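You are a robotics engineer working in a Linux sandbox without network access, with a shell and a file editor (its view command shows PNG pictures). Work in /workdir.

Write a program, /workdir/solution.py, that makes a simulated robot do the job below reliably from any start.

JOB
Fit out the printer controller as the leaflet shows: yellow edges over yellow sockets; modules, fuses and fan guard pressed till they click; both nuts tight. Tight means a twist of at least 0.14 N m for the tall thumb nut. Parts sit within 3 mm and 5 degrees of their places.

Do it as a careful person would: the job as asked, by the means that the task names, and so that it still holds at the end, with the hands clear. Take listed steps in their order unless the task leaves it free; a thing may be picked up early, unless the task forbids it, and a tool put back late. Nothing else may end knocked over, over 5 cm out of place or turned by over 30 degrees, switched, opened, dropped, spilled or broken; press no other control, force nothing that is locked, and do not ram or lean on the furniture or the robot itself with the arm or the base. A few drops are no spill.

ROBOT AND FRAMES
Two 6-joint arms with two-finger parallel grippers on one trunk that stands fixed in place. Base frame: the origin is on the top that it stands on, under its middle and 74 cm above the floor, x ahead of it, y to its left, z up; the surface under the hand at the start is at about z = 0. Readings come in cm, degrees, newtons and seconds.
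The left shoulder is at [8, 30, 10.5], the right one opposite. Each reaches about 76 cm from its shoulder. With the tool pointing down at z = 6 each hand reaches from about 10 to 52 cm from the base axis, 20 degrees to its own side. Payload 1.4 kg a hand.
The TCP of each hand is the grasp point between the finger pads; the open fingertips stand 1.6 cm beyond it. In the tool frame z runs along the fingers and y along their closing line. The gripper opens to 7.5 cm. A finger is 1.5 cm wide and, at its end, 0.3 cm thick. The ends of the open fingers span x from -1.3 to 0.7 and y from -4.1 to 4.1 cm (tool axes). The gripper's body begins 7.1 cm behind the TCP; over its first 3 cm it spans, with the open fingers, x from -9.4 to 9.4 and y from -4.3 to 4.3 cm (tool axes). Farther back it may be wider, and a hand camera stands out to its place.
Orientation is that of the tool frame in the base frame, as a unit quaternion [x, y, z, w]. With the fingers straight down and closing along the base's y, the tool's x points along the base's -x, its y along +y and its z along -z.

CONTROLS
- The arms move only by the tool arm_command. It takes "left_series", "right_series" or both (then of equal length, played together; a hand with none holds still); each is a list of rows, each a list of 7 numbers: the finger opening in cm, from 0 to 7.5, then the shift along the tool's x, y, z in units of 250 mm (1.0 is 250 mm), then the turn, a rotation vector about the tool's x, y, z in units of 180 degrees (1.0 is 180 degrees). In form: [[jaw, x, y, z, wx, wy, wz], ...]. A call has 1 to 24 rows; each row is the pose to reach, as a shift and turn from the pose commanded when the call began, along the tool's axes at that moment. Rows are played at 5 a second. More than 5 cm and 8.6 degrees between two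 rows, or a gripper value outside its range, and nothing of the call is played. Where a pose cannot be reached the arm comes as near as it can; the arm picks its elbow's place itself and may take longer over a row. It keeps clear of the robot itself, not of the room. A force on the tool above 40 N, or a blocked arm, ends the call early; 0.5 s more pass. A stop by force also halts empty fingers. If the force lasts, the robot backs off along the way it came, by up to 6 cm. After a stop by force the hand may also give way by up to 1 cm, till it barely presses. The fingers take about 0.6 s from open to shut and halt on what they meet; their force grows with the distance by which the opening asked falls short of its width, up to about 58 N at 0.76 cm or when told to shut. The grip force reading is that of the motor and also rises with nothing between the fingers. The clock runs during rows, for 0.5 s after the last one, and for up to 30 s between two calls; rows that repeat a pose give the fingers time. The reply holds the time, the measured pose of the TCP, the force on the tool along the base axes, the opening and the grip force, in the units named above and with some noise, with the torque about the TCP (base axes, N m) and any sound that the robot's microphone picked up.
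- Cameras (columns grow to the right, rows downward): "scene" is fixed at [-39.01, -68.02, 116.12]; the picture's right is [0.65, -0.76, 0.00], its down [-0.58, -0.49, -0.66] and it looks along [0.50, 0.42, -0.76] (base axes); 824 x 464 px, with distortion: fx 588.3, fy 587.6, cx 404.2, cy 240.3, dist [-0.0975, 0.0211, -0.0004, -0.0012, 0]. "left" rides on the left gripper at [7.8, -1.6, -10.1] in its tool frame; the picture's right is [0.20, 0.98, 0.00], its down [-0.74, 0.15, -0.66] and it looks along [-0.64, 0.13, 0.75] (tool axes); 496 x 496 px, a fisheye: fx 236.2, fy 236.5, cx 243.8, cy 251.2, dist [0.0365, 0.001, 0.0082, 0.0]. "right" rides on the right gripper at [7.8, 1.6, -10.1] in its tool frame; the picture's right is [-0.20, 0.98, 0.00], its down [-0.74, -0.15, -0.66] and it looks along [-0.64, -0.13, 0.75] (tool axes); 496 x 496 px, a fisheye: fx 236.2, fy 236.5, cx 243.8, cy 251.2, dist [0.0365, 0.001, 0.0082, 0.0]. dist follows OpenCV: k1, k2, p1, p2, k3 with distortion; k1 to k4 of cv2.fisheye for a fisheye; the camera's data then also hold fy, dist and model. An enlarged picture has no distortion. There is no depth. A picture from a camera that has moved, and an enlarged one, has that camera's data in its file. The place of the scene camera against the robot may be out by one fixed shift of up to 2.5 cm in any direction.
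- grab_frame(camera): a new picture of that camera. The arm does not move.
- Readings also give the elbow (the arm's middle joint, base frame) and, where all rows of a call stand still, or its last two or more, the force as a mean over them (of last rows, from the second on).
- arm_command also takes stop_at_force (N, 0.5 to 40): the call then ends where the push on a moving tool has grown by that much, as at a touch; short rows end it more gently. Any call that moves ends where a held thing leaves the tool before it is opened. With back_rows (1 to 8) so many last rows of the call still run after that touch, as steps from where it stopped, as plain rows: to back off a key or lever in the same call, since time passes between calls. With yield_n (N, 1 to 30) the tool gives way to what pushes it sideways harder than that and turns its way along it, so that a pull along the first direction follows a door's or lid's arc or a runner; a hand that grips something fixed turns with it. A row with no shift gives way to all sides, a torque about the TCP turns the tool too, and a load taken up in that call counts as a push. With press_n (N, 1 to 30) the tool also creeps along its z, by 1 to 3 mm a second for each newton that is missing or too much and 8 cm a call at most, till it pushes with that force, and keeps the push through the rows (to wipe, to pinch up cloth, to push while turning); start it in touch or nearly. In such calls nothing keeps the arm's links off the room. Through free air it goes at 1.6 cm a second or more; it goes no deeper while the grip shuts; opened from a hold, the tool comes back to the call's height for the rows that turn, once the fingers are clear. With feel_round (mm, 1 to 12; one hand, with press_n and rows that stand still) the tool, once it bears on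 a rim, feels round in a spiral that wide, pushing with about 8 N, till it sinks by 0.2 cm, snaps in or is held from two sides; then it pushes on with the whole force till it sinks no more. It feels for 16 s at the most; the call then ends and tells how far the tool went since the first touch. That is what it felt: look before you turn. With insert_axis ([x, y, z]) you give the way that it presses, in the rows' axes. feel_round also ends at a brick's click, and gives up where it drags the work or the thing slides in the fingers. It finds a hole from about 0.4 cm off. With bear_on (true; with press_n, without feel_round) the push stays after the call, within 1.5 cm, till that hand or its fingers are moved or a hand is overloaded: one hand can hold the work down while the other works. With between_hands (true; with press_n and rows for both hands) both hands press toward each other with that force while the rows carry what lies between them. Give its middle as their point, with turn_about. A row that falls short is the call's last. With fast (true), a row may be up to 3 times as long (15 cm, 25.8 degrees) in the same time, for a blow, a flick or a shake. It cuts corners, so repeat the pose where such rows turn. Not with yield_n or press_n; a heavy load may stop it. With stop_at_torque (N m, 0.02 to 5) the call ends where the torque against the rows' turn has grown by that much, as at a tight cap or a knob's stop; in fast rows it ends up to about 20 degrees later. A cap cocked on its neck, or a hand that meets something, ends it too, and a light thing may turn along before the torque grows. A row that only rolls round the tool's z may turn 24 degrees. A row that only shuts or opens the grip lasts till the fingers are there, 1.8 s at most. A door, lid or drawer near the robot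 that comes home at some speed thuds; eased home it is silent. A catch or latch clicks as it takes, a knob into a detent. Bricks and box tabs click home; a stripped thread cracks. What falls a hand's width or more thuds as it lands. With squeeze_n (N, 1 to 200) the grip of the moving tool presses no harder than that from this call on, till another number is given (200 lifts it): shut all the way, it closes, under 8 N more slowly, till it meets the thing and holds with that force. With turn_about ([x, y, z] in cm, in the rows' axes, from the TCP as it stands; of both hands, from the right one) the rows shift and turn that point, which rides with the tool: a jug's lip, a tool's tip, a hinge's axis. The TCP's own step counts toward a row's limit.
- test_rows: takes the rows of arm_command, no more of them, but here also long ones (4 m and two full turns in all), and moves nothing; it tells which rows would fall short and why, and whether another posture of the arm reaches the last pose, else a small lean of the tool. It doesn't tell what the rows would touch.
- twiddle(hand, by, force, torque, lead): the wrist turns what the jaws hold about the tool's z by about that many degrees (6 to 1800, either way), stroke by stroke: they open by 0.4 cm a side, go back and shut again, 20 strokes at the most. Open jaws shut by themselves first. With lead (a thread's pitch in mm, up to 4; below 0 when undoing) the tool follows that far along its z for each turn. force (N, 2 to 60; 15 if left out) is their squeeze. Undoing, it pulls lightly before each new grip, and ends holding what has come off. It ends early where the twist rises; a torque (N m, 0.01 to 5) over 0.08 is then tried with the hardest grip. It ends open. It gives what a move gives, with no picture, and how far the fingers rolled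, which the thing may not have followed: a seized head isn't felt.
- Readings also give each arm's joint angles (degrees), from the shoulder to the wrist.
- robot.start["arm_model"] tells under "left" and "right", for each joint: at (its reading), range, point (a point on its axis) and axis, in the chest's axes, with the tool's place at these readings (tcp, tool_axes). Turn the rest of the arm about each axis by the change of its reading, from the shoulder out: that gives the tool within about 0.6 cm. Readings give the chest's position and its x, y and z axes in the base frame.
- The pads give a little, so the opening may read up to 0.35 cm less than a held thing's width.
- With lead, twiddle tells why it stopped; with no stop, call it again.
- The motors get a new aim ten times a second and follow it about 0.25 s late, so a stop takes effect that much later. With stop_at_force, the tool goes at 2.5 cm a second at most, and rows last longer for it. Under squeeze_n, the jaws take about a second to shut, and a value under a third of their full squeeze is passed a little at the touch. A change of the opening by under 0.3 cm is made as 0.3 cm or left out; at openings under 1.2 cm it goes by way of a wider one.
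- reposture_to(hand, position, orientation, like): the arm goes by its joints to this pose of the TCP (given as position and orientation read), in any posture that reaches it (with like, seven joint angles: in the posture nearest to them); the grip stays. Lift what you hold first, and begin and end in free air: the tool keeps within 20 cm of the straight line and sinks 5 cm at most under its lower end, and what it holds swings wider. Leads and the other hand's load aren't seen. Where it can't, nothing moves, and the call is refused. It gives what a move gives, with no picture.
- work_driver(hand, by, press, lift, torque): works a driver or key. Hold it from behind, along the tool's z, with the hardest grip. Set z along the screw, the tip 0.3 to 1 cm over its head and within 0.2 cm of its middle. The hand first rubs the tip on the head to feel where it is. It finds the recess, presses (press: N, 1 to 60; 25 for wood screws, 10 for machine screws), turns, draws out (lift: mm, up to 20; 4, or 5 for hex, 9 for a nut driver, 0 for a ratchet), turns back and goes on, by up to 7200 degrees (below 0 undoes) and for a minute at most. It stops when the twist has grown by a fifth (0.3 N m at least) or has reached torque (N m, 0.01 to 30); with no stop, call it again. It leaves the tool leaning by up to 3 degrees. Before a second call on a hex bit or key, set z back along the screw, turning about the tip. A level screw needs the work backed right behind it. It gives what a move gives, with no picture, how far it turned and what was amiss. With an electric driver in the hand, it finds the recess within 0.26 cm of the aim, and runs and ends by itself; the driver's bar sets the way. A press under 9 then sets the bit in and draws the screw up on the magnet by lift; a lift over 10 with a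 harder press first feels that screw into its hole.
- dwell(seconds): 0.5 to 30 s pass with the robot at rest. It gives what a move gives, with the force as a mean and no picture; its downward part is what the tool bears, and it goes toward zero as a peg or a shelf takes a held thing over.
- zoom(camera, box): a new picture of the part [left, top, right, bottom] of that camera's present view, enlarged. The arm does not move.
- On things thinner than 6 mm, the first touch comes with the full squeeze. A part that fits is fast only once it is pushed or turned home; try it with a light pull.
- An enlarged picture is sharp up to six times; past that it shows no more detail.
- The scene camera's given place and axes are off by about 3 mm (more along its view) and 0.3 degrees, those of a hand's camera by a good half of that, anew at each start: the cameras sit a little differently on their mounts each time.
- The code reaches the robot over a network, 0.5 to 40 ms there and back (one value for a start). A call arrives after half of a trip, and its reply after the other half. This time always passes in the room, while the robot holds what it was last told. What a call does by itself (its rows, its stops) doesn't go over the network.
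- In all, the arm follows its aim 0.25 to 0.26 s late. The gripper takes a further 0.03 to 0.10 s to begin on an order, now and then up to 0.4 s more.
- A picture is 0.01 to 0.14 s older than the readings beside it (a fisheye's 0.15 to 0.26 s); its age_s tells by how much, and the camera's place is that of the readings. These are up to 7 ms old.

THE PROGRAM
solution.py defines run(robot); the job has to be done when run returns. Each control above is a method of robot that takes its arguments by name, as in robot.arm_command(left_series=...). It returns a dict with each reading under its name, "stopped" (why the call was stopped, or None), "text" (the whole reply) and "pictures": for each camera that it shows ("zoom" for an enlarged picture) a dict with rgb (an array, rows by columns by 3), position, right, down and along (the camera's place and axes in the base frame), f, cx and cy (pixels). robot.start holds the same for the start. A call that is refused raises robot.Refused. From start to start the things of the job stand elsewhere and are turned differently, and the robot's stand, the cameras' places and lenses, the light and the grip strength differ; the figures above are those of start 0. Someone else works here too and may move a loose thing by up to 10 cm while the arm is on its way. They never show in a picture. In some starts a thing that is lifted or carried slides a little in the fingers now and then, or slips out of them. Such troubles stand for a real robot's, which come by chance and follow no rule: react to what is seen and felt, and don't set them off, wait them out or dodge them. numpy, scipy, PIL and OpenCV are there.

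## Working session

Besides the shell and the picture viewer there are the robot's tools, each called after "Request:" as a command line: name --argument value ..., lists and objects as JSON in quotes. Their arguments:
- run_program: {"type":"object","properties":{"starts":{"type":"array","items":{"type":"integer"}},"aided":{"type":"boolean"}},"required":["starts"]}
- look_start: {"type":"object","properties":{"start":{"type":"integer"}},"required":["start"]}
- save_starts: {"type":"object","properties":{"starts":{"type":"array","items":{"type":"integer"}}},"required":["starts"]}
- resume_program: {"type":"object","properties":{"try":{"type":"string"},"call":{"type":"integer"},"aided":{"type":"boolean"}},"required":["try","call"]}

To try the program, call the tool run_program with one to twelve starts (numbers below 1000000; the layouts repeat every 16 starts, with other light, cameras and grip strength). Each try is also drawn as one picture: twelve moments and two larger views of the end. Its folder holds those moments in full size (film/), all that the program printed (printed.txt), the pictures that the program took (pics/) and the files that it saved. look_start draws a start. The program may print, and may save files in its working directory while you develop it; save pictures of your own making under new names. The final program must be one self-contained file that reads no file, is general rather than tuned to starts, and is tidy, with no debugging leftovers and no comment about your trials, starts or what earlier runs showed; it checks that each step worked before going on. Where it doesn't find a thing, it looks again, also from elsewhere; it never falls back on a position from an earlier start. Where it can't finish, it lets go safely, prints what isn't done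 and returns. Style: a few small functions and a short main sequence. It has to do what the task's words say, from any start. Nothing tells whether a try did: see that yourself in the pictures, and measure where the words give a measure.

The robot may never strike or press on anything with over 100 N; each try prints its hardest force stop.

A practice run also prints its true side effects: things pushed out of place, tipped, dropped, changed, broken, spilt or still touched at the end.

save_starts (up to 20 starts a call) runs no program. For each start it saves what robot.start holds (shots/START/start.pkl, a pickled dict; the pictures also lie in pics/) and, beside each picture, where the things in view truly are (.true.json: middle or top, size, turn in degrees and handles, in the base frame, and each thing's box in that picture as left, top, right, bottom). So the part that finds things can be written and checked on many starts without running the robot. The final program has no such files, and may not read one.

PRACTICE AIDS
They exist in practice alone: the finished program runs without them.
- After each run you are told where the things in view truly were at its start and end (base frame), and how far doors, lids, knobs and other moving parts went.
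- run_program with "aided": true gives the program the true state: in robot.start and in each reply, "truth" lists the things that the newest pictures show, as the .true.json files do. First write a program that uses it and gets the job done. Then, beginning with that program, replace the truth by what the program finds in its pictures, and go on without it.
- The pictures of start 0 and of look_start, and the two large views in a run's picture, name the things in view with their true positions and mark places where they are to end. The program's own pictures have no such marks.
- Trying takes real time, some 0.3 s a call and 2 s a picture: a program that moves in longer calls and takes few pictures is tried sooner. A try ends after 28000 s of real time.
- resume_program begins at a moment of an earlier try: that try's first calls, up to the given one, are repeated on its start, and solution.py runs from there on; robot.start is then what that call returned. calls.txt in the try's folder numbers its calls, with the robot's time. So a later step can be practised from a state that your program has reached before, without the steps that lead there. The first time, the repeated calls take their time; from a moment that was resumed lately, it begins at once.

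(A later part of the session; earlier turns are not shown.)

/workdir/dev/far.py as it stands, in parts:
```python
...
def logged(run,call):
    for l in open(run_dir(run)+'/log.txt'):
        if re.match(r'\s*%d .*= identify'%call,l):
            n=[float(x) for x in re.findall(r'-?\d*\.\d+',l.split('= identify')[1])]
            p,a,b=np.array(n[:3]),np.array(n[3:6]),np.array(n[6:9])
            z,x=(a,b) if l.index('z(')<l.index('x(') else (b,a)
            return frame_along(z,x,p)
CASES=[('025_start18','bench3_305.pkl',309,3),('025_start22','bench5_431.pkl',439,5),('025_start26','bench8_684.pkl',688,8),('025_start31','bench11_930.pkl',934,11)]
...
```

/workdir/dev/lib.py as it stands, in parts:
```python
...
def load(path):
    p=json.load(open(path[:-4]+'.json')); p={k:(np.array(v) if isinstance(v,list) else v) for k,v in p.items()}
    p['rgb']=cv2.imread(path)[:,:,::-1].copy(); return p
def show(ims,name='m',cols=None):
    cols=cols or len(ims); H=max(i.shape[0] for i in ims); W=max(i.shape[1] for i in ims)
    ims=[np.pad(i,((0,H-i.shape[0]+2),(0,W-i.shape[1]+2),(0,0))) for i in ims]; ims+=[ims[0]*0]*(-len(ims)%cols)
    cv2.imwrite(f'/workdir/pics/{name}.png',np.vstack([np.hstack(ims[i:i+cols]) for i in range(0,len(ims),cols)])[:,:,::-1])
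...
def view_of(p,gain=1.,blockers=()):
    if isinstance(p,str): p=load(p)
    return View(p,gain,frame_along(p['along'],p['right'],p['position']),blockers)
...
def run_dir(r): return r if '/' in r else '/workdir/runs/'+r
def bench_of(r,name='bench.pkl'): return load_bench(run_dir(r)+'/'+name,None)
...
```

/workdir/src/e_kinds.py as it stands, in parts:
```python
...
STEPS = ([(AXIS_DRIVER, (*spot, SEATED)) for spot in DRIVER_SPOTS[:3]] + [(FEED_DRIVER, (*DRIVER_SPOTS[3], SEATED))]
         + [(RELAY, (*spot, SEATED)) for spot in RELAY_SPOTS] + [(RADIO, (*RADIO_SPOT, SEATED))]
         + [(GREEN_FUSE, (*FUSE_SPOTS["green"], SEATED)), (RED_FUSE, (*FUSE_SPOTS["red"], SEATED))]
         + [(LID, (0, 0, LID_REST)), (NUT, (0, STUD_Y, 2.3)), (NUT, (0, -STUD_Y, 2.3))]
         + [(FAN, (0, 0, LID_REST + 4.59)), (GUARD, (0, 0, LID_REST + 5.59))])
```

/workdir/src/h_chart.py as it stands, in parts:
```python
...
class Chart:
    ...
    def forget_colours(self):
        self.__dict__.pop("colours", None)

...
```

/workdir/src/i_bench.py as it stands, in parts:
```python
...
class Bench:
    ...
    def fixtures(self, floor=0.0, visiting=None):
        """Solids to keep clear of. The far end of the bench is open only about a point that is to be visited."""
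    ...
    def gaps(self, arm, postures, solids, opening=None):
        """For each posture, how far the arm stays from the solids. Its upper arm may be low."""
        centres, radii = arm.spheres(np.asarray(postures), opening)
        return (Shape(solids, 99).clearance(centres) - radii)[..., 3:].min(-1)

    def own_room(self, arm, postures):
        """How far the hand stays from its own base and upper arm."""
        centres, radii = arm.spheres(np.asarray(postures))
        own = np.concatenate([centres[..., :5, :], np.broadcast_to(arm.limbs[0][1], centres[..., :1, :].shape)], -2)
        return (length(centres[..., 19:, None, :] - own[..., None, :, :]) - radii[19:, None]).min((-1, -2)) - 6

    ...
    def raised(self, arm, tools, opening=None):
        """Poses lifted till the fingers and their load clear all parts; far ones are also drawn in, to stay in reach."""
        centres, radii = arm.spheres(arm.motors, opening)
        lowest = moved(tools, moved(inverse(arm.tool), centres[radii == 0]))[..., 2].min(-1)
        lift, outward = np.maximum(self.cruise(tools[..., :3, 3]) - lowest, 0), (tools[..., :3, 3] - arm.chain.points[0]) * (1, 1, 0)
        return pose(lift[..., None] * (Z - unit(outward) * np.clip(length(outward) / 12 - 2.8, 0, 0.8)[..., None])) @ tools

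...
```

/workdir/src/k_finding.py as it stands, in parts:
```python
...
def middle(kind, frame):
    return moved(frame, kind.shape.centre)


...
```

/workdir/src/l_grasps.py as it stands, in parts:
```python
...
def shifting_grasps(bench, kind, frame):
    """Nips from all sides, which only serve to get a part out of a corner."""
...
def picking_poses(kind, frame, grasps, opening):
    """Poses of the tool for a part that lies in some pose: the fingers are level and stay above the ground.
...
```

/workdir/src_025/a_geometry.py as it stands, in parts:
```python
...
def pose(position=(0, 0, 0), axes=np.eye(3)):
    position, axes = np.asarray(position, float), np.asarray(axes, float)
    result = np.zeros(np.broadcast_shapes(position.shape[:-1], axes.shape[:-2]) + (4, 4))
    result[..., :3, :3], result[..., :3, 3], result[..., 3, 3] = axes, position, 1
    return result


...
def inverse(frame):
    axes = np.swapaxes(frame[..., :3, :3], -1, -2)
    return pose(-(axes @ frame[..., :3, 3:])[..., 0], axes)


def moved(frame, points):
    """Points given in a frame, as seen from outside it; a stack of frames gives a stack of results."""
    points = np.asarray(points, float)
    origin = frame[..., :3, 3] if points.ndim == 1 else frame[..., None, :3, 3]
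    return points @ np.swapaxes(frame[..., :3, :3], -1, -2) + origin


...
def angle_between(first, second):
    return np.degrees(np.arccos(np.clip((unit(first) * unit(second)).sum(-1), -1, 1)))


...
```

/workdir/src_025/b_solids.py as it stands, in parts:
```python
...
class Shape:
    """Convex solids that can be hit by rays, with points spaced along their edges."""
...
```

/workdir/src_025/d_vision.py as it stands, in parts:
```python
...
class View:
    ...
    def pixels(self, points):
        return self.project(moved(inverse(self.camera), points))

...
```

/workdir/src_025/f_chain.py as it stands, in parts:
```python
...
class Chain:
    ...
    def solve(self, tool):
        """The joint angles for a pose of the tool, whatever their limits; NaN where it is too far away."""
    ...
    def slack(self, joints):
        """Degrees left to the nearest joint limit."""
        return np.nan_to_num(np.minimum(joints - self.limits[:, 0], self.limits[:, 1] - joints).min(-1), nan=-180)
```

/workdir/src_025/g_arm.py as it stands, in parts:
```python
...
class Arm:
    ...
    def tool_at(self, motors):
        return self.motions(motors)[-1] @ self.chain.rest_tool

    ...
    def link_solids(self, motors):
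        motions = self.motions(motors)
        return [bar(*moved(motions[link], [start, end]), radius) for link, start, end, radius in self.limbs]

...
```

View /workdir/pics/m.png

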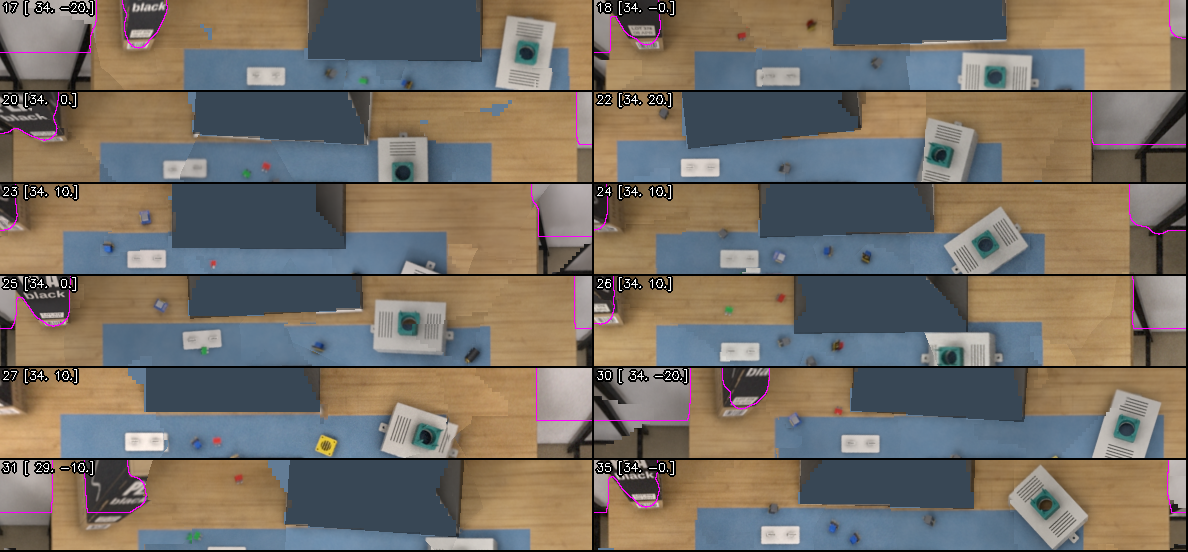

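```bash
cd /workdir/dev; export OMP_NUM_THREADS=1 OPENBLAS_NUM_THREADS=1; cat > t1.py <<'EOF'
from far import *
for run,bn,call,step in CASES[1:]:
    b=bench_of(run,bn); b.chart.forget_colours(); kind,place=STEPS[step]; F=logged(run,call); c=middle(kind,F)
    print(run,kind.name,c,F[:3,2].round(2),'leaflet',b.leaflet[:2,3].round(1),'in leaflet',moved(inverse(b.leaflet),c).round(1))
    arm=b.arms[0]
    g=shifting_grasps(b,kind,F); tools,sunk,skew=picking_poses(kind,F,g,3.0); steep=angle_between(tools[...,:3,2],-Z)
    sl=np.array([arm.slack(p) for p in (tools,tools@pose(-3*Z),b.raised(arm,tools@pose(-3*Z),3))]).T
    ok=(sl[:,0]>0)
    print(ok.sum(), (sl.min(1)>4).sum())
    fx=b.fixtures(-9,c)+arm.other.link_solids(arm.other.motors)[:1]
    rows=[]
    for k in np.flatnonzero(ok):
        q=arm.solve(tools[k]); qr=arm.solve(b.raised(arm,tools[k]@pose(-3*Z),4))
        gp=[round(float(b.gaps(arm,q,[s],4)),1) for s in fx[1:]]; gr=[round(float(b.gaps(arm,qr,[s],4)),1) for s in fx[1:]] if np.isfinite(qr).all() else [-9]
        rows.append((-min(min(gp),min(gr)),'cost %.1f steep %.0f sunk %.2f'%(g.costs[k],steep[k],sunk[k]),sl[k].round().tolist(),q.round().tolist(),min(gp),np.argmin(gp),min(gr),np.argmin(gr)))
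    for r in sorted(rows)[:12]: print('   ',*r[1:])
EOF
python t1.py
```

```text
025_start22 relay [59.48 56.38  0.91] [-0.49 -0.87 -0.02] leaflet [53.5 28.8] in leaflet [ 8.9 26.8  0.9]
12 12
    cost 36.5 steep 43 sunk 0.00 [18.0, 21.0, 29.0] [-34.0, 67.0, 30.0, 58.0, 54.0, -52.0] 1.2 5 2.8 5
    cost 39.8 steep 43 sunk 0.00 [44.0, 48.0, 48.0] [-32.0, 54.0, 56.0, 36.0, 62.0, -35.0] 0.6 5 2.2 5
    cost 44.6 steep 43 sunk 0.00 [55.0, 60.0, 58.0] [-30.0, 49.0, 67.0, 25.0, 73.0, -21.0] 0.2 5 1.7 5
    cost 45.7 steep 32 sunk 0.00 [24.0, 30.0, 35.0] [-28.0, 63.0, 36.0, 52.0, 77.0, -22.0] 0.1 5 1.3 5
    cost 48.2 steep 32 sunk 0.00 [31.0, 36.0, 40.0] [-27.0, 59.0, 43.0, 46.0, 86.0, -8.0] -0.6 5 0.8 5
    cost 48.7 steep 43 sunk 0.00 [59.0, 65.0, 63.0] [-27.0, 46.0, 71.0, 20.0, 84.0, -7.0] -1.0 5 1.2 5
    cost 40.9 steep 32 sunk 0.00 [30.0, 36.0, 39.0] [-25.0, 60.0, 42.0, 47.0, 95.0, 6.0] -1.3 5 0.6 5
    cost 37.3 steep 32 sunk 0.00 [22.0, 28.0, 34.0] [-24.0, 64.0, 34.0, 53.0, 103.0, 21.0] -1.6 5 -0.0 5
    cost 41.1 steep 43 sunk 0.00 [59.0, 65.0, 63.0] [-25.0, 47.0, 71.0, 20.0, 96.0, 6.0] -2.0 5 0.6 5
    cost 37.8 steep 43 sunk 0.00 [54.0, 59.0, 57.0] [-22.0, 49.0, 66.0, 26.0, 108.0, 19.0] -2.7 5 0.0 5
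    cost 38.0 steep 43 sunk 0.00 [42.0, 46.0, 46.0] [-20.0, 55.0, 54.0, 38.0, 118.0, 34.0] -3.3 5 -0.6 5
    cost 38.7 steep 43 sunk 0.00 [5.0, 10.0, 25.0] [-18.0, 74.0, 17.0, 66.0, 126.0, 52.0] -6.3 5 -1.3 5
025_start26 red fuse [59.87 26.76  0.15] [-0.47 -0.88  0.06] leaflet [51.2  2. ] in leaflet [ 9.  24.6  0.1]
50 37
    cost 45.7 steep 43 sunk 0.00 [8.0, -192.0, 4.0] [-14.0, 74.0, 28.0, 80.0, 46.0, 80.0] 2.8 5 4.9 5
    cost 48.5 steep 43 sunk 0.00 [17.0, 21.0, 23.0] [-14.0, 52.0, 71.0, 45.0, 47.0, 101.0] 2.2 5 4.2 5
    cost 46.3 steep 43 sunk 0.00 [7.0, -192.0, 1.0] [-7.0, 68.0, 26.0, 81.0, 46.0, -90.0] 1.8 5 4.1 5
    cost 47.3 steep 32 sunk 0.00 [16.0, 18.0, 19.0] [-11.0, 52.0, 66.0, 52.0, 57.0, 102.0] 1.4 5 3.1 5
    cost 45.6 steep 32 sunk 0.00 [10.0, -192.0, 5.0] [-11.0, 70.0, 31.0, 78.0, 57.0, 84.0] 1.0 5 2.7 5
    cost 48.8 steep 43 sunk 0.00 [38.0, 32.0, 27.0] [-6.0, 50.0, 61.0, 50.0, 48.0, -69.0] 0.9 5 4.2 5
    cost 41.5 steep 43 sunk 0.00 [52.0, 51.0, 47.0] [-5.0, 41.0, 79.0, 30.0, 54.0, -50.0] 0.1 5 3.4 5
    cost 44.9 steep 32 sunk 0.00 [4.0, -192.0, 1.0] [-3.0, 70.0, 20.0, 84.0, 57.0, -86.0] -0.4 5 1.7 5
    cost 38.6 steep 43 sunk 0.00 [60.0, 59.0, 59.0] [-3.0, 35.0, 90.0, 16.0, 62.0, -33.0] -0.6 5 2.7 5
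    cost 48.2 steep 32 sunk 0.00 [29.0, 23.0, 20.0] [-3.0, 54.0, 51.0, 59.0, 59.0, -68.0] -1.1 5 1.9 5
    cost 47.7 steep 21 sunk 0.00 [14.0, 15.0, 16.0] [-8.0, 53.0, 59.0, 59.0, 68.0, 104.0] -1.2 5 0.8 5
    cost 37.7 steep 43 sunk 0.00 [71.0, 70.0, 69.0] [-1.0, 32.0, 96.0, 7.0, 73.0, -18.0] -1.3 5 2.2 5
025_start31 thumb nut [ 13.81 -25.23   1.02] [-0.89 -0.45 -0.  ] leaflet [ 47.6 -19.2] in leaflet [-33.3  -8.5   1. ]
30 24
    cost 43.9 steep 43 sunk 0.00 [56.0, 54.0, 49.0] [74.0, 44.0, 73.0, 31.0, 58.0, -39.0] -0.0 8 2.7 6
    cost 39.3 steep 32 sunk 0.00 [3.0, 5.0, 6.0] [68.0, 52.0, 64.0, 51.0, 58.0, 115.0] -0.2 5 1.5 6
    cost 38.8 steep 43 sunk 0.00 [39.0, 34.0, 31.0] [73.0, 52.0, 57.0, 49.0, 50.0, -57.0] -0.3 5 0.8 6
    cost 36.8 steep 32 sunk 0.00 [9.0, -192.0, 7.0] [67.0, 71.0, 27.0, 79.0, 56.0, 96.0] -0.4 5 1.5 6
    cost 39.2 steep 21 sunk 0.00 [2.0, 4.0, 4.0] [71.0, 56.0, 52.0, 64.0, 68.0, 116.0] -0.6 8 3.4 6
    cost 50.3 steep 43 sunk 0.00 [66.0, 65.0, 60.0] [76.0, 39.0, 82.0, 20.0, 68.0, -24.0] -0.8 8 2.1 1
    cost 39.4 steep 43 sunk 0.00 [3.0, 6.0, 8.0] [66.0, 51.0, 73.0, 40.0, 48.0, 115.0] -1.2 5 -0.6 6
    cost 38.3 steep 32 sunk 0.00 [23.0, 18.0, 18.0] [76.0, 61.0, 37.0, 65.0, 60.0, -57.0] -1.4 8 2.5 8
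    cost 43.0 steep 43 sunk 0.00 [74.0, 72.0, 66.0] [79.0, 37.0, 87.0, 14.0, 79.0, -10.0] -1.6 8 1.3 1
    cost 39.1 steep 22 sunk 0.00 [22.0, 22.0, 22.0] [81.0, 62.0, 34.0, 63.0, 90.0, 4.0] -1.7 8 0.0 1
    cost 37.0 steep 43 sunk 0.00 [16.0, 7.0, 11.0] [65.0, 70.0, 36.0, 72.0, 45.0, 94.0] -1.8 5 -0.6 6
    cost 36.3 steep 32 sunk 0.00 [49.0, 47.0, 43.0] [83.0, 47.0, 65.0, 39.0, 99.0, 18.0] -1.9 8 -1.0 1
```

```bash
cd /workdir; ls shots/15 shots/15/pics; ls runs/025_start31 | head -30; cat dev/lib.py | head -80; dev/lg 025_start31 925 945 1 220
```

```text
shots/15:
pics
start.pkl

shots/15/pics:
000_left.json
000_left.png
000_left.true.json
000_right.json
000_right.png
000_right.true.json
000_scene.json
000_scene.png
000_scene.true.json
bench0_61.pkl
bench10_774.pkl
bench11_930.pkl
bench1_119.pkl
bench2_220.pkl
bench3_273.pkl
bench4_345.pkl
bench5_402.pkl
bench6_464.pkl
bench7_524.pkl
bench8_587.pkl
bench9_647.pkl
calls.txt
cases.pkl
film
film.png
log.txt
moves.pkl
my
pics
printed.txt
solution.py
import glob,os,sys,pickle,time,json
for _f in sorted(glob.glob('/workdir/src/*.py')): exec(compile(open(_f).read(),_f,'exec'))
np.set_printoptions(precision=3,suppress=True,linewidth=200)
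def shot(s): return pickle.load(open(f'/workdir/shots/{s}/start.pkl','rb'))
def truth(s):
    out=[]
    for c in ('scene','left','right'):
        for t in json.load(open(f'/workdir/shots/{s}/pics/000_{c}.true.json'))['things']:
            if not any(t['name']==o['name'] and t['centre']==o['centre'] for o in out): out.append(t)
    return out
def load(path):
    p=json.load(open(path[:-4]+'.json')); p={k:(np.array(v) if isinstance(v,list) else v) for k,v in p.items()}
    p['rgb']=cv2.imread(path)[:,:,::-1].copy(); return p
def show(ims,name='m',cols=None):
    cols=cols or len(ims); H=max(i.shape[0] for i in ims); W=max(i.shape[1] for i in ims)
    ims=[np.pad(i,((0,H-i.shape[0]+2),(0,W-i.shape[1]+2),(0,0))) for i in ims]; ims+=[ims[0]*0]*(-len(ims)%cols)
    cv2.imwrite(f'/workdir/pics/{name}.png',np.vstack([np.hstack(ims[i:i+cols]) for i in range(0,len(ims),cols)])[:,:,::-1])
def plot(x,ys,title='',size=(300,220),line=False):
    im=np.full((size[1],size[0],3),255,np.uint8); x=np.asarray(x,float); ys=np.atleast_2d(np.asarray(ys,float))
    x0,x1,y0,y1=x.min(),x.max(),np.nanmin(ys),np.nanmax(ys); f=lambda a,b:(int(10+(a-x0)/(x1-x0+1e-9)*(size[0]-20)),int(size[1]-10-(b-y0)/(y1-y0+1e-9)*(size[1]-35)))
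    cv2.line(im,f(x0,0),f(x1,0),(180,)*3); cv2.line(im,f(0,y0),f(0,y1),(180,)*3)
    for y,c in zip(ys,[(200,0,0),(0,0,200),(0,150,0),(0,0,0),(200,120,0),(160,0,160)]):
        for i,(a,b) in enumerate(zip(x,y)):
            if np.isfinite(b):
                cv2.circle(im,f(a,b),2,c,-1)
                if line and i: cv2.line(im,f(x[i-1],y[i-1]),f(a,b),c)
    cv2.putText(im,'%s x %.2f..%.2f y %.2f..%.2f'%(title,x0,x1,y0,y1),(2,12),0,.38,(0,0,0)); return im
def view_of(p,gain=1.,blockers=()):
    if isinstance(p,str): p=load(p)
    return View(p,gain,frame_along(p['along'],p['right'],p['position']),blockers)
def draw(v,items,size=None,crop=None):
    im=(255*np.clip(v.rgb,0,1)**.7).astype(np.uint8)
    for (sh,T),c in zip(items,[(255,0,255),(0,255,255),(255,255,0),(0,255,0)]*9):
        for u in np.round(v.pixels(moved(T,Outline(v,sh,T,3000).points))).astype(int): im[u[1],u[0]]=c; im[u[1]+1,u[0]]=(255,255,255)
    if crop:
        sh,T=items[0]; C=moved(T,sh.centre); r=int(min(400,crop*sh.radius*v.focal/length(C-v.eye))); c=np.clip(v.pixels(C),0,495).astype(int)+r
        im=np.pad(im,((r,r),(r,r),(0,0)))[c[1]-r:c[1]+r,c[0]-r:c[0]+r]
    return cv2.resize(im,(size,size),interpolation=cv2.INTER_AREA) if size else im
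def label(im,t): im=im.copy(); cv2.putText(im,t,(2,11),0,.38,(0,0,0),3); cv2.putText(im,t,(2,11),0,.38,(255,255,255)); return im
exec(compile(open('/workdir/dev/hook.py').read().split("_init=View.__init__")[0],'hook','exec'))
exec(compile('class Pk'+open('/workdir/dev/hook.py').read().split("class Pk")[1],'hook','exec'))
np.set_printoptions(precision=2,suppress=True,linewidth=200)
def run_dir(r): return r if '/' in r else '/workdir/runs/'+r
def bench_of(r,name='bench.pkl'): return load_bench(run_dir(r)+'/'+name,None)
def cases(r):
    out=[]
    with open(run_dir(r)+'/cases.pkl','rb') as f:
        while True:
            try: out.append(pickle.load(f))
            except EOFError: return out
def case_view(c): return View(load(c['file']),c['gain'],c['camera'],[(Shape(s,99),T) for s,T in c['blockers']])
def case_shape(c):
    n=c['shape']
    return Shape(n,.15) if not isinstance(n,str) else BOARD if n=='board' else LEAFLET if n=='leaflet' else next(k.shape for k in KINDS if k.name==n)
def chart_image(ch): return (255*np.clip(ch.rgb*np.where(ch.ignored[...,None],.45,1),0,1)**.7).astype(np.uint8)[::-1,::-1].copy()
def chart_px(ch,p): c=(np.asarray(p)[:2]-ch.points[0,0,:2])/CHART_CELL; return int(ch.quality.shape[1]-1-c[1]),int(ch.quality.shape[0]-1-c[0])

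def plan_bench(s):
    b=load_bench('/workdir/dev/benches/%d.pkl'%s,None); b.chart.mark(b.board,b.leaflet); b.notes=[]
    for a in b.arms: a.palm_spheres=np.concatenate([beads(*l) for l in palm(a.mount[:3,3])]); a.palm_solids=[bar(*l) for l in palm(a.mount[:3,3])]
    return b
925 l 16 press_n 3, stop_at_torque .21 j.00 g1.77 f52 p [28.77 -.74 7.22] F [1 -1 4] M-.09 stopped in row 3 (left hand) the torque grew by the amount asked
930 miss [0. .04 -.05] [-1. .6 -2.4] v2
930 STEP 11
930 inspect right nut [13.84 -25.21 .52]
934 = identify (nut, [15.51 -24.37 1.02
934 SETBACK a part lies out of reach
934 inspect right nut [13.81 -25.23 .62]
937 = identify (nut, [15.63 -24.45 .99
937 SETBACK a part lies out of reach
937 inspect right nut [13.93 -25.31 .58]
940 = identify (None, None)
940 inspect left nut [1.25 8.5 .6]
944 = identify (None, None)
944 inspect right nut [21.75 -38.25 .6]
```

```bash
cd /workdir/dev; export OMP_NUM_THREADS=1 OPENBLAS_NUM_THREADS=1; ls ../runs/025_start31/pics | awk -F_ '$1+0>=930 && $1+0<=950' | grep png; cat > t2.py <<'EOF'
from far import *
b=bench_of('025_start31','bench11_930.pkl')
ims=[]
fs=[f for f in sorted(glob.glob('/workdir/runs/025_start31/pics/*.png')) if 930<=int(os.path.basename(f).split('_')[0])<=950 and 'zoom' not in f]
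print(fs)
base=Shape(b.arms[1].link_solids(b.arms[1].motors)[:1],.3)
for f in fs[:2]+['/workdir/shots/15/pics/000_scene.png']:
    v=view_of(f); im=(255*np.clip(v.rgb,0,1)**.7).astype(np.uint8)
    for r in (5,):
      for z in (0,5,10):
        P=b.arms[1].chain.points[0]*(1,1,0)+np.array([(r*np.cos(a),r*np.sin(a),z) for a in np.linspace(0,6.28,60)])
        for u in v.pixels(P): cv2.circle(im,(int(u[0]),int(u[1])),0,(255,0,255),-1)
    if 'scene' in f:
        c=v.pixels(b.arms[1].chain.points[0]).astype(int); im=cv2.resize(im[c[1]-70:c[1]+54,c[0]-62:c[0]+62],(496,496),interpolation=cv2.INTER_CUBIC)
    ims.append(im)
show(ims); print(b.arms[1].chain.points)
EOF
python t2.py
```

```text
[]
[[  6.   -30.     6.41]
 [  8.   -29.99  10.5 ]
 [ 19.09 -29.95  34.46]
 [ 44.17 -29.85  37.12]
 [ 48.17 -29.83  29.75]
 [ 44.25 -29.82  26.19]]
```

```bash
cd /workdir; ls runs/025_start31/pics | wc -l; ls runs/025_start31/pics | tail -30 | tr '\n' ' '; ls runs/025_start31/my | head; cat dev/cs.py; cat dev/hook.py | head -120
```

```text
838
867_zoom.json 867_zoom.png 871_zoom.json 871_zoom.png 872_zoom.json 872_zoom.png 875_zoom.json 875_zoom.png 876_zoom.json 876_zoom.png 878_zoom.json 878_zoom.png 879_zoom.json 879_zoom.png 881_zoom.json 881_zoom.png 882_zoom.json 882_zoom.png 991_zoom.json 991_zoom.png 992_zoom.json 992_zoom.png 995_right.json 995_right.png 996_zoom.json 996_zoom.png 998_right.json 998_right.png 999_zoom.json 999_zoom.png 000_left.json
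000_left.png
000_right.json
000_right.png
000_scene.json
000_scene.png
001_zoom.json
001_zoom.png
002_zoom.json
002_zoom.png
from lib import *
# usage: cs.py size cols run:call[:crop[:index]] ...   draws the best (or index-th) part case of a call, with the board case if any
size,cols=int(sys.argv[1]),int(sys.argv[2]); ims=[]; cache={}
for a in sys.argv[3:]:
    if ':' not in a or a[0]==':' : a=run+':'+a.lstrip(':')
    run,call,*rest=a.split(':'); crop=float(rest[0]) if rest and rest[0] else None
    if run not in cache: cache[run]=cases(run)
    call=str(max(c['call'] for c in cache[run] if c['call']<=int(call))); cs=[c for c in cache[run] if c['call']==int(call)]
    parts=[c for c in cs if isinstance(c['shape'],str) and c['shape']!='board'] or cs
    c=parts[int(rest[1])] if len(rest)>1 else max(parts,key=lambda c:c['share'])
    v=case_view(c['also'][0] if c.get('also') else c)
    ims.append(label(draw(v,[(case_shape(c),c['frame'])],size,crop),'%s %s %s %.2f n%d'%(run[-2:],call,c['fn'],c['share'],c['count'])))
show(ims,cols=cols)
# ================================================================ development hook
import json, os, pickle, time, traceback, sys, io
np.set_printoptions(precision=2, suppress=True, linewidth=200)
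class Dev: calls=0; t=0.; depth=0; file=None; cases=[]; truth={}; bench=None; cpu=0.; offset=0; limit=10**9
def log(*a):
    if Dev.file is None: Dev.file=open('log.txt','w',buffering=1)
    print('%4d %6.1f'%(Dev.calls,Dev.t),'  '*Dev.depth,*a,file=Dev.file)
def fmt(v):
    if isinstance(v,Arm): return v.side
    if isinstance(v,Kind): return v.name
    if isinstance(v,Sighting): return '<%s share %.2f n %d>'%(fmt(v.frame),v.share,v.count)
    if isinstance(v,np.ndarray):
        if v.shape==(4,4): return '[%.2f %.2f %.2f z(%.2f %.2f %.2f) x(%.2f %.2f %.2f)]'%(*v[:3,3],*v[:3,2],*v[:3,0])
        return str(v) if v.size<8 else 'array%s'%(v.shape,)
    if isinstance(v,(tuple,list)): return '('+', '.join(fmt(e) for e in v[:6])+')'
    if isinstance(v,float): return '%.2f'%v
    if isinstance(v,(int,str,bool,type(None),np.bool_)): return str(v)
    return ''
class Proxy:
    def __init__(s,robot): s.robot=robot; s.start=robot.start; s.Refused=robot.Refused; s.note(robot.start)
    def note(s,r):
        for c,p in r.get('pictures',{}).items():
            os.makedirs('my',exist_ok=True); p['file']='%s/my/%03d_%s.png'%(os.getcwd(),Dev.calls,c); cv2.imwrite(p['file'],p['rgb'][...,::-1],[cv2.IMWRITE_PNG_COMPRESSION,1])
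            json.dump({k:np.asarray(v).tolist() for k,v in p.items() if k!='rgb'},open(p['file'][:-4]+'.json','w'))
        Dev.t=r.get('t',Dev.t)
    def __getattr__(s,name):
        def call(**k):
            t=time.process_time()-Dev.cpu
            if Dev.calls>Dev.limit: raise RuntimeError('call budget')
            try: r=getattr(s.robot,name)(**k)
            except s.Refused as e: log('REFUSED',name,e); raise
            Dev.calls+=1; s.note(r); Dev.cpu=time.process_time()
            if name not in('zoom','grab_frame'):
                side=k.get('hand') or ('left' if 'left_series' in k else 'right'); rows=k.get(side+'_series',[[0]])
                words=r['text'].split('\n')[0] if 'left_position' in r else r['text']
                log('.',name[:3],side[0],len(rows),{a:b for a,b in k.items() if 'series' not in a and a not in('hand','insert_axis')} or '','jaw %.2f gap %.2f grip %.0f'%(rows[-1][0],r[side+'_finger_gap'],r[side+'_grip_force']),
                    'p',np.array(r[side+'_position']),'F',np.round(r[side+'_contact_force']).astype(int),'M%.2f'%r[side+'_moment'][2] if 'stop_at_torque' in k else '','cpu %.1f'%t if t>.5 else '',words_of(r))
            return r
        return call
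def words_of(r):
    import re
    lines=[l for l in r['text'].split('\n') if not re.match(r'\s*(t|left|right|chest|stops)[_ :]',l)]
    return re.sub(r'\s+',' ',' | '.join(lines))[:400]
def shape_name(sh):
    for k in KINDS:
        if k.shape is sh: return k.name
    return 'board' if sh is BOARD else 'leaflet' if sh is LEAFLET else sh.solids
def trace(name,owner=None):
    f=getattr(owner,name) if owner else globals()[name]
    def g(*a,**k):
        log(name,*[fmt(v) for v in a],*['%s=%s'%(n,fmt(v)) for n,v in k.items()]); Dev.depth+=1
        try: r=f(*a,**k)
        except Setback as e: log('SETBACK',e); raise
        finally: Dev.depth-=1
        if r is not None: log('=',name,fmt(r))
        return r
    setattr(owner,name,g) if owner else globals().__setitem__(name,g)
def record(name):
    f=globals()[name]
    def g(view,shape,*a,**k):
        if getattr(Dev,'inside',0): return f(view,shape,*a,**k)
        Dev.inside=1
        try: r=f(view,shape,*a,**k)
        finally: Dev.inside=0
        n=shape_name(shape)
        vd=lambda view: dict(file=view.file,gain=view.gain,camera=view.camera,blockers=[(b.solids,T) for b,T in view.blockers])
        also=[vd(v) for v in a[3]] if name=='fit' and len(a)>3 else []
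        with open('cases.pkl','ab') as out:
            pickle.dump(dict(fn=name,call=Dev.calls,**vd(view),also=also,shape=n,args=a[:3] if also else a,kw=k,frame=r.frame,share=r.share,count=r.count),out)
        log('~',name+'2'*bool(also),n if isinstance(n,str) else 'shape',fmt(r))
        return r
    globals()[name]=g
_init=View.__init__
def _view_init(s,picture,gain,*a,**k): _init(s,picture,gain,*a,**k); s.file=picture.get('file'); s.gain=gain
View.__init__=_view_init
for _n in ('fit','track','search'): record(_n)
TRACED='get_bearings sweep study_board find_leaflet'.split()
class Pk(pickle.Pickler):
    def persistent_id(s,o):
        if isinstance(o,Kind): return ('kind',o.name)
        if isinstance(o,Proxy): return ('robot',)
        if type(o).__module__==Bench.__module__ and not isinstance(o,type):
            if id(o) in s.seen: return ('ref',id(o))
            s.seen[id(o)]=o; return ('obj',id(o),type(o).__name__)
def save_bench(bench,name):
    if isinstance(bench.chart.__dict__.get('colours'),dict): bench.chart.forget_colours()
    with open(name,'wb') as f:
        p=Pk(f); p.seen={}; p.dump(bench); done=set()
        while len(done)<len(p.seen):
            for i,o in list(p.seen.items()):
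                if i not in done: done.add(i); p.dump((i,o.__dict__))
def load_bench(name,robot):
    objs={}
    class U(pickle.Unpickler):
        def persistent_load(s,k):
            if k[0]=='kind': return next(x for x in KINDS if x.name==k[1])
            if k[0]=='robot': return robot
            if k[0]=='obj': objs[k[1]]=object.__new__(globals()[k[2]])
            return objs[k[1]]
    with open(name,'rb') as f:
        u=U(f); bench=u.load()
        while True:
            try: i,d=u.load()
            except EOFError: return bench
            objs[i].__dict__.update(d)
def dev_run(robot,body):
    for n in TRACED:
        if '.' in n: trace(n.split('.')[1],globals()[n.split('.')[0]])
        elif n in globals(): trace(n)
    t=time.time()
    try: body(Proxy(robot))
    except Exception: log(traceback.format_exc()); print('CRASH',traceback.format_exc().strip().split('\n')[-1][:200])
    print(os.path.basename(os.getcwd()),'t %.0f real %.0f calls %d'%(Dev.t,time.time()-t,Dev.calls))
def patch_bench(b):
    ch=b.chart
    if not hasattr(ch,'tray'): ch.mark(b.board,b.leaflet)
    return b
```

View /workdir/pics/m.png

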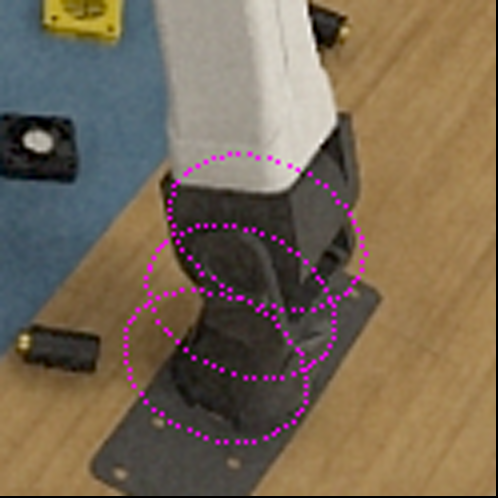

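```bash
cd /workdir; sed -n 1,45p src/b_solids.py; grep -n "force" runs/025_start24/log.txt | grep -i stopped | cut -c1-260 | head
```

```text
# ---------------------------------------------------------------- colours

MAT = np.array([66, 92, 119]) / 255
PALETTE = {  # ranges of hue, saturation and brightness, once a picture is balanced on the mat
    "blue": (218, 234, 0.55, 1.00, 0.10, 9.00),
    "red": (-2, 9, 0.50, 1.00, 0.12, 9.00),
    "green": (115, 138, 0.35, 1.00, 0.14, 9.00),
    "yellow": (39, 54, 0.55, 1.00, 0.12, 9.00),
    "teal": (165, 190, 0.45, 1.00, 0.07, 9.00),
    "dark": (-180, 180, 0.00, 0.22, 0.00, 0.27),
    "grey": (-180, 180, 0.00, 0.16, 0.08, 0.60),
    "light": (-180, 180, 0.00, 0.20, 0.22, 9.00),
    "board": (124, 145, 0.28, 0.62, 0.12, 0.60),
    "mat": (205, 214, 0.33, 0.52, 0.12, 0.80),
    "wood": (26, 35, 0.48, 0.72, 0.12, 1.00),
    "pink": (-15, -5, 0.30, 0.45, 0.25, 1.20),
    "hole": (-180, 180, 0.00, 1.00, 0.00, 9.00),
}
COLOURS, RANGES, NOTHING = list(PALETTE), np.array(list(PALETTE.values()), np.float32), -1
BACKGROUND = np.array([dict(mat=1, wood=1, pink=1, dark=0.3, board=0.3, light=0.1).get(c, 0) for c in COLOURS], np.float32)


def likeness(rgb, ranges):
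    """From 0 to 1: how well pixels fit ranges of the palette. Dull and dark pixels are judged leniently."""
    hue, saturation, value = np.moveaxis(cv2.cvtColor(rgb, cv2.COLOR_RGB2HSV)[..., None], -2, 0)
    hue_from, hue_to, dullest, fullest, darkest, brightest = np.moveaxis(ranges, -1, 0)
    off_hue = abs((hue - (hue_from + hue_to) / 2 + 180) % 360 - 180) - (hue_to - hue_from) / 2
    misses = (off_hue / (3.5 + 0.5 / (saturation * value + 0.001)),
              np.maximum(dullest - saturation, saturation - fullest) / (0.07 + 0.012 / (value + 0.001)),
              np.maximum(darkest - value, value - brightest) / (0.02 + 0.2 * value))
    return np.exp(-sum(np.maximum(miss, 0) ** 2 for miss in misses))


# ---------------------------------------------------------------- shapes made of convex solids

def prism(outline, low, high, colour):
    """A solid as its lower ring, its upper ring (both anticlockwise) and its colour."""
    rings = [np.column_stack([outline, np.full(len(outline), z)]) for z in (low, high)]
    return rings[0], rings[1], colour


def box(x, y, long, wide, low, high, colour, corner=0.0):
    outline = np.array([(1, 1), (-1, 1), (-1, -1), (1, -1)]) * (long / 2 - corner, wide / 2 - corner) + (x, y)
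    if corner:
        angles = np.radians(np.arange(4)[:, None] * 90 + np.linspace(0, 90, 4))
2259: 968 1751.6          . arm l 6  jaw 3.32 gap 3.28 grip 0 p [11.04  6.94  3.33] F [ 1 -1 11]  cpu 1.2 stopped in row 3 (left hand): the force on the tool passed its limit at 49 N (the readings are from after the stop) (hand on the robot's body); the comman
2260: 968 1751.6          SETBACK stopped in row 3 (left hand): the force on the tool passed its limit at 49 N (the readings are from after the stop) (hand on the robot's body); the commanded pose is now the measured one
2263: 970 1753.6        SETBACK stopped in row 3 (left hand): the force on the tool passed its limit at 49 N (the readings are from after the stop) (hand on the robot's body); the commanded pose is now the measured one
2264: 970 1753.6      SETBACK stopped in row 3 (left hand): the force on the tool passed its limit at 49 N (the readings are from after the stop) (hand on the robot's body); the commanded pose is now the measured one
2265: 970 1753.6    SETBACK stopped in row 3 (left hand): the force on the tool passed its limit at 49 N (the readings are from after the stop) (hand on the robot's body); the commanded pose is now the measured one
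```

```bash
cd /workdir; dev/lg 025_start24 958 985 3 230 | head -50; cat dev/r_full.py; sed -n 45,75p src/b_solids.py
```

```text
958 ~ track nut <[10.84 6.22 1.39 z(-.13 -.99 .02)] .21>
958 ~ search nut <[10.84 6.24 1.40 z(-.13 -.99 .02)] .22>
958 SETBACK a part is out of sight
959 l 2 j3.32 g3.28 f0 p [11.38 6.7 4.08] F [-1 -1 1]
960 l 7 j3.32 g3.28 f0 p [11.78 8.95 7.4] F [0 -1 -2]
960 SETBACK a part is out of sight
960 take_stock
960 inspect left nut [10.44 4.2 .74]
961 l 17 j3.32 g3.28 f0 p [13.96 6.86 12.06] F [-1 0 0]
963 ~ search nut <[10.94 6.19 1.13 z(-.11 -.99 -.03)] .29>
963 ~ search drv <[11.07 2.72 .39 z(.05 -.04 -1.00)] .16>
963 ~ search relay <[10.54 4.49 2.95 z(.12 -.05 -.99)] .26>
963 ~ search radio <[10.08 4.22 -.57 z(.79 -.53 .32)] .13>
963 ~ search fan <[11.73 2.01 -1.27 z(-.30 .33 -.90)] .09>
963 = identify (nut, [10.94 6.19 1.13 z(-.11 -.99 -.03)])
964 l 15 j3.32 g3.28 f0 p [10.99 6.93 4.13] F [1 0 0]
964 take_hold left nut [10.94 6.19 1.13 z(-.11 -.99 -.03)] 1.92
965 ~ track nut <[10.76 6.08 1.34 z(-.13 -.99 .02)] .26>
965 ~ search nut <[10.76 6.18 1.37 z(-.13 -.99 .02)] .26>
966 l 6 j3.32 g3.28 f0 p [11.09 6.88 3.84] F [-1 -2 8]
967 ~ track nut <[10.85 6.17 1.37 z(-.13 -.99 .02)] .25>
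967 ~ search nut <[10.85 6.11 1.35 z(-.12 -.99 .02)] .25>
968 l 6 j3.32 g3.28 f0 p [11.04 6.94 3.33] F [1 -1 11] stopped in row 3 (left hand) the force on the tool passed its limit at 49 N (the readings are from after the stop) (hand on the robots body)
968 SETBACK stopped in row 3 (left hand) the force on the tool passed its limit at 49 N (the readings are from after the stop) (hand on the robots body)
969 l 2 j3.32 g3.28 f0 p [11.08 6.95 3.31] F [1 -1 12]
970 l 7 j3.32 g3.28 f0 p [11.48 9.3 5.9] F [0 -3 -3]
970 SETBACK stopped in row 3 (left hand) the force on the tool passed its limit at 49 N (the readings are from after the stop) (hand on the robots body)
970 take_stock
970 inspect left nut [10.74 4.3 .68]
971 l 15 j3.32 g3.28 f0 p [11.47 9.3 5.92] F [0 0 -1]
972 l 14 j3.32 g3.28 f0 p [11.49 9.31 5.92] F [-1 0 0]
974 ~ search nut <[10.89 5.86 1.20 z(-.13 -.99 .03)] .31>
974 ~ search drv <[10.65 4.49 1.93 z(.02 -.95 -.30)] .06>
974 ~ search relay <[10.71 3.22 -.09 z(-.10 .01 .99)] .13>
974 ~ search radio <[11.33 4.60 .80 z(-.95 -.14 .30)] .06>
974 ~ search fan <[9.85 2.65 2.50 z(-.27 .35 -.90)] .11>
974 = identify (nut, [10.89 5.50 1.05 z(-.13 -.99 .03)])
975 l 16 j3.32 g3.28 f0 p [11.5 9.31 5.93] F [-1 -1 -1]
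975 take_hold left nut [10.89 5.50 1.05 z(-.13 -.99 .03)] 1.92
976 ~ track nut <[10.88 5.84 1.18 z(-.13 -.99 .03)] .30>
976 ~ search nut <[10.88 5.91 1.21 z(-.13 -.99 .03)] .30>
977 l 9 j3.32 g3.28 f0 p [11.27 4.32 4.16] F [0 1 -1]
978 ~ track nut <[10.77 6.04 1.29 z(-.14 -.99 .01)] .23>
978 ~ search nut <[10.78 6.18 1.48 z(-.13 -.99 -.01)] .23>
978 SETBACK a part is out of sight
979 l 2 j3.32 g3.28 f0 p [11.27 4.31 4.17] F [-1 2 0]
980 l 7 j3.32 g3.28 f0 p [11.42 5.49 8.34] F [0 -1 0]
980 SETBACK a part is out of sight
980 take_stock
980 inspect left nut [10.65 3.62 .7]
TRACED+='find inspect identify pick_up close_in take_hold look_in_hand hand_over lay_down fetch chart_anew Bench.park Fitting.carry_out Fitting.post_watcher Fitting.press_home Fitting.screw_down Fitting.tighten take_stock clear_hands'.split()
_sight=Fitting.sight
def _logged(s):
    v=_sight(s); m=to_twist(inverse(s.goal)@s.part); log('miss',m[:3],np.round(np.degrees(m[3:]),1),'views',len(v),'held',fmt(s.arm.held)); return v
Fitting.sight=_logged
_step=do_step
def do_step(bench,kind,place):
    n=STEPS.index((kind,place)); save_bench(bench,'bench%d_%d.pkl'%(n,Dev.calls)); log('STEP',n); _step(bench,kind,place); log('DONE',n)
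_run=run
def run(robot): Dev.limit=1750; dev_run(robot,_run)
_play=Arm.play
def _logged_play(s,postures,**k):
    m0,l0=s.motors.copy(),s.lead.copy(); _play(s,postures,**k)
    with open('moves.pkl','ab') as f: pickle.dump(dict(side=s.side,m0=m0,l0=l0,path=np.array(postures),m1=s.motors.copy(),call=Dev.calls,force=s.force),f)
Arm.play=_logged_play
        angles = np.radians(np.arange(4)[:, None] * 90 + np.linspace(0, 90, 4))
        outline = outline[:, None] + corner * np.stack([np.cos(angles), np.sin(angles)], -1)
    return prism(outline.reshape(-1, 2), low, high, colour)


def rod(x, y, diameter, low, high, colour, sides=14):
    angles = np.arange(sides) * 2 * np.pi / sides
    return prism((x, y) + diameter / 2 * np.column_stack([np.cos(angles), np.sin(angles)]), low, high, colour)


def bar(start, end, radius):
    """A block about a line."""
    frame = frame_along(end - start, X + 0.3 * Y, start)
    return placed(frame, [rod(0, 0, 2.1 * radius, -radius, length(end - start) + radius, "dark", 8)])[0]


def placed(frame, solids):
    return [(moved(frame, low), moved(frame, high), colour) for low, high, colour in solids]


class Shape:
    """Convex solids that can be hit by rays, with points spaced along their edges."""

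    def __init__(self, solids, spacing=0.1):
        self.solids, self.spans = solids, []
        normals, anchors, corners, edges = [], [], [], []
        for low, high, _ in solids:
            n, face, corner = len(low), len(normals), len(corners)
            self.spans.append(slice(face, face + n + 2))
            cap = unit(np.cross(low[1] - low[0], low[-1] - low[0]))
            normals += [*unit(np.cross(np.roll(low, -1, 0) - low, high - low)), -cap, cap]
```

```bash
cd /workdir/dev; export OMP_NUM_THREADS=1 OPENBLAS_NUM_THREADS=1; ls ../runs/025_start24/bench1[01]*; cat > t2.py <<'EOF'
from far import *
r='025_start24'
b=bench_of(r,os.path.basename(sorted(glob.glob(run_dir(r)+'/bench11_*')+glob.glob(run_dir(r)+'/bench10_*'))[-1]))
ms=[]
with open(run_dir(r)+'/moves.pkl','rb') as f:
    while True:
        try: ms.append(pickle.load(f))
        except EOFError: break
arm=b.arms[0]; arm.load=None; arm.opening=3.3
for m in ms:
    if 955<=m['call']<=1000 and m['side']=='left':
        q=m['m1']; T=arm.tool_at(q)
        print(m['call'],q.round(),'own %.1f'%b.own_room(arm,q),'gaps',[round(float(b.gaps(arm,q,[s],3.3)),1) for s in b.fixtures(-9)[1:3]],'tcp',T[:3,3].round(1),'z',T[:3,2].round(2),'cam',(T@arm.mount)[:3,3].round(1),m['force'])
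fs=[f for f in sorted(glob.glob(run_dir(r)+'/my/9[56]*.png')) if 'zoom' not in f]; print(fs)
ims=[(255*np.clip(view_of(f).rgb,0,1)**.7).astype(np.uint8) for f in fs[-1:]]
v=view_of('/workdir/shots/8/pics/000_scene.png'); im=(255*np.clip(v.rgb,0,1)**.7).astype(np.uint8)
for s in b.fixtures()[1:3]:
    for u in v.pixels(Shape([s],.5).points): cv2.circle(im,(int(u[0]),int(u[1])),0,(255,0,255),-1)
c=v.pixels(np.array([3,10,8.])).astype(int); ims.append(cv2.resize(im[c[1]-100:c[1]+100,c[0]-100:c[0]+100],(496,496),interpolation=cv2.INTER_CUBIC))
show(ims)
EOF
python t2.py
```

```text
../runs/025_start24/bench10_938.pkl
../runs/025_start24/bench11_1178.pkl
957 [ 71. -26. 147.  26.  74. -26.] own 0.9 gaps [3.6, 2.5] tcp [11.   7.   4.1] z [-0.1  -0.58 -0.81] cam [11.5 19.4  7.7] [-0.7  0.6  0. ]
960 [ 67. -33. 143.  39.  72. -29.] own -0.6 gaps [5.7, 2.9] tcp [11.4  9.2  7.4] z [-0.1  -0.58 -0.81] cam [11.9 21.6 11. ] [-0.4 -0.6 -1.6]
961 [ 58.  -8. 114.  62.  75.  17.] own 6.8 gaps [7.4, 7.2] tcp [13.7  7.  12.1] z [-0.13 -0.31 -0.94] cam [ 8.  14.  21.4] [-0.7 -0.1 -0.3]
964 [ 72. -32. 152.  22.  76. -20.] own -0.1 gaps [3.7, 2.3] tcp [10.6  7.2  4.1] z [-0.06 -0.64 -0.76] cam [10.1 19.8  6.8] [ 0.8  0.3 -0.5]
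966 [ 71. -32. 153.  21.  76. -20.] own 0.1 gaps [3.7, 2.3] tcp [10.7  7.1  3.9] z [-0.05 -0.65 -0.76] cam [10.2 19.8  6.4] [-0.7 -1.8  8.2]
970 [ 67. -38. 150.  33.  74. -23.] own -2.3 gaps [5.5, 2.9] tcp [11.1  9.5  5.9] z [-0.06 -0.63 -0.78] cam [10.5 22.1  8.9] [-0.4 -2.9 -3. ]
972 [ 67. -38. 150.  33.  73. -23.] own -2.3 gaps [5.6, 2.9] tcp [11.1  9.6  5.9] z [-0.06 -0.63 -0.78] cam [10.5 22.1  8.9] [-1.   0.1 -0.1]
975 [ 67. -38. 150.  33.  73. -23.] own -2.2 gaps [5.6, 2.9] tcp [11.2  9.6  6. ] z [-0.06 -0.63 -0.78] cam [10.5 22.1  8.9] [-1.2 -1.1 -0.8]
977 [ 79.  -2. 125.  44.  86. -20.] own 5.1 gaps [1.4, 1.3] tcp [10.9  4.6  4.1] z [-0.04 -0.24 -0.97] cam [10.8 14.8 12. ] [ 0.1  1.  -1. ]
980 [ 79.  -7. 120.  54.  86. -20.] own 4.7 gaps [3.2, 1.8] tcp [11.1  5.7  8.3] z [-0.04 -0.24 -0.97] cam [10.9 15.9 16.2] [ 0.  -1.2 -0.4]
981 [74.  9. 97. 70. 87.  2.] own 7.0 gaps [5.0, 3.5] tcp [12.6  2.6 11.1] z [-0.05 -0.08 -1.  ] cam [ 8.9 10.3 20.8] [-0.6  2.2 -1. ]
984 [ 78.  -7. 126.  46.  86. -20.] own 4.1 gaps [2.5, 2.2] tcp [11.2  5.8  5.4] z [-0.03 -0.26 -0.97] cam [10.8 16.1 13.1] [-1.1 -0.2  0.1]
987 [ 77. -11. 121.  56.  86. -21.] own 4.0 gaps [4.0, 2.5] tcp [11.5  7.   9.2] z [-0.03 -0.26 -0.96] cam [11.  17.4 16.9] [-0.3  0.3 -1. ]
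988 [ 72.  -3. 110.  62.  89.  13.] own 7.4 gaps [5.1, 3.9] tcp [12.5  4.5 11. ] z [ 0.03 -0.2  -0.98] cam [ 6.6 12.1 19.6] [-1.1  0.4 -0.8]
991 [ 79.  -3. 124.  47.  87. -19.] own 4.6 gaps [2.1, 1.3] tcp [11.1  5.3  5. ] z [-0.02 -0.22 -0.98] cam [10.7 15.4 13.1] [ 0.2 -0.6  1.1]
993 [ 80.  -2. 126.  43.  87. -19.] own 4.9 gaps [1.3, 1.1] tcp [10.8  4.6  3.8] z [-0.03 -0.25 -0.97] cam [10.4 14.9 11.6] [-0.2  1.5  0.4]
996 [ 79.  -7. 121.  52.  87. -19.] own 4.5 gaps [2.8, 1.9] tcp [11.   5.7  7.7] z [-0.03 -0.25 -0.97] cam [10.6 15.9 15.6] [-0.8 -0.6 -1.1]
997 [ 72.   4. 102.  68.  81. -14.] own 6.2 gaps [5.6, 3.6] tcp [13.   3.7 11.6] z [-0.12 -0.16 -0.98] cam [11.8 12.9 20.6] [-1.5  2.1 -1.7]
1000 [ 74. -21. 143.  31.  79. -23.] own 1.1 gaps [2.7, 2.0] tcp [10.7  6.6  4.4] z [-0.08 -0.5  -0.86] cam [10.9 18.6  9.1] [-1.   0.4  1.2]
['/workdir/runs/025_start24/my/955_left.png', '/workdir/runs/025_start24/my/962_left.png']
```

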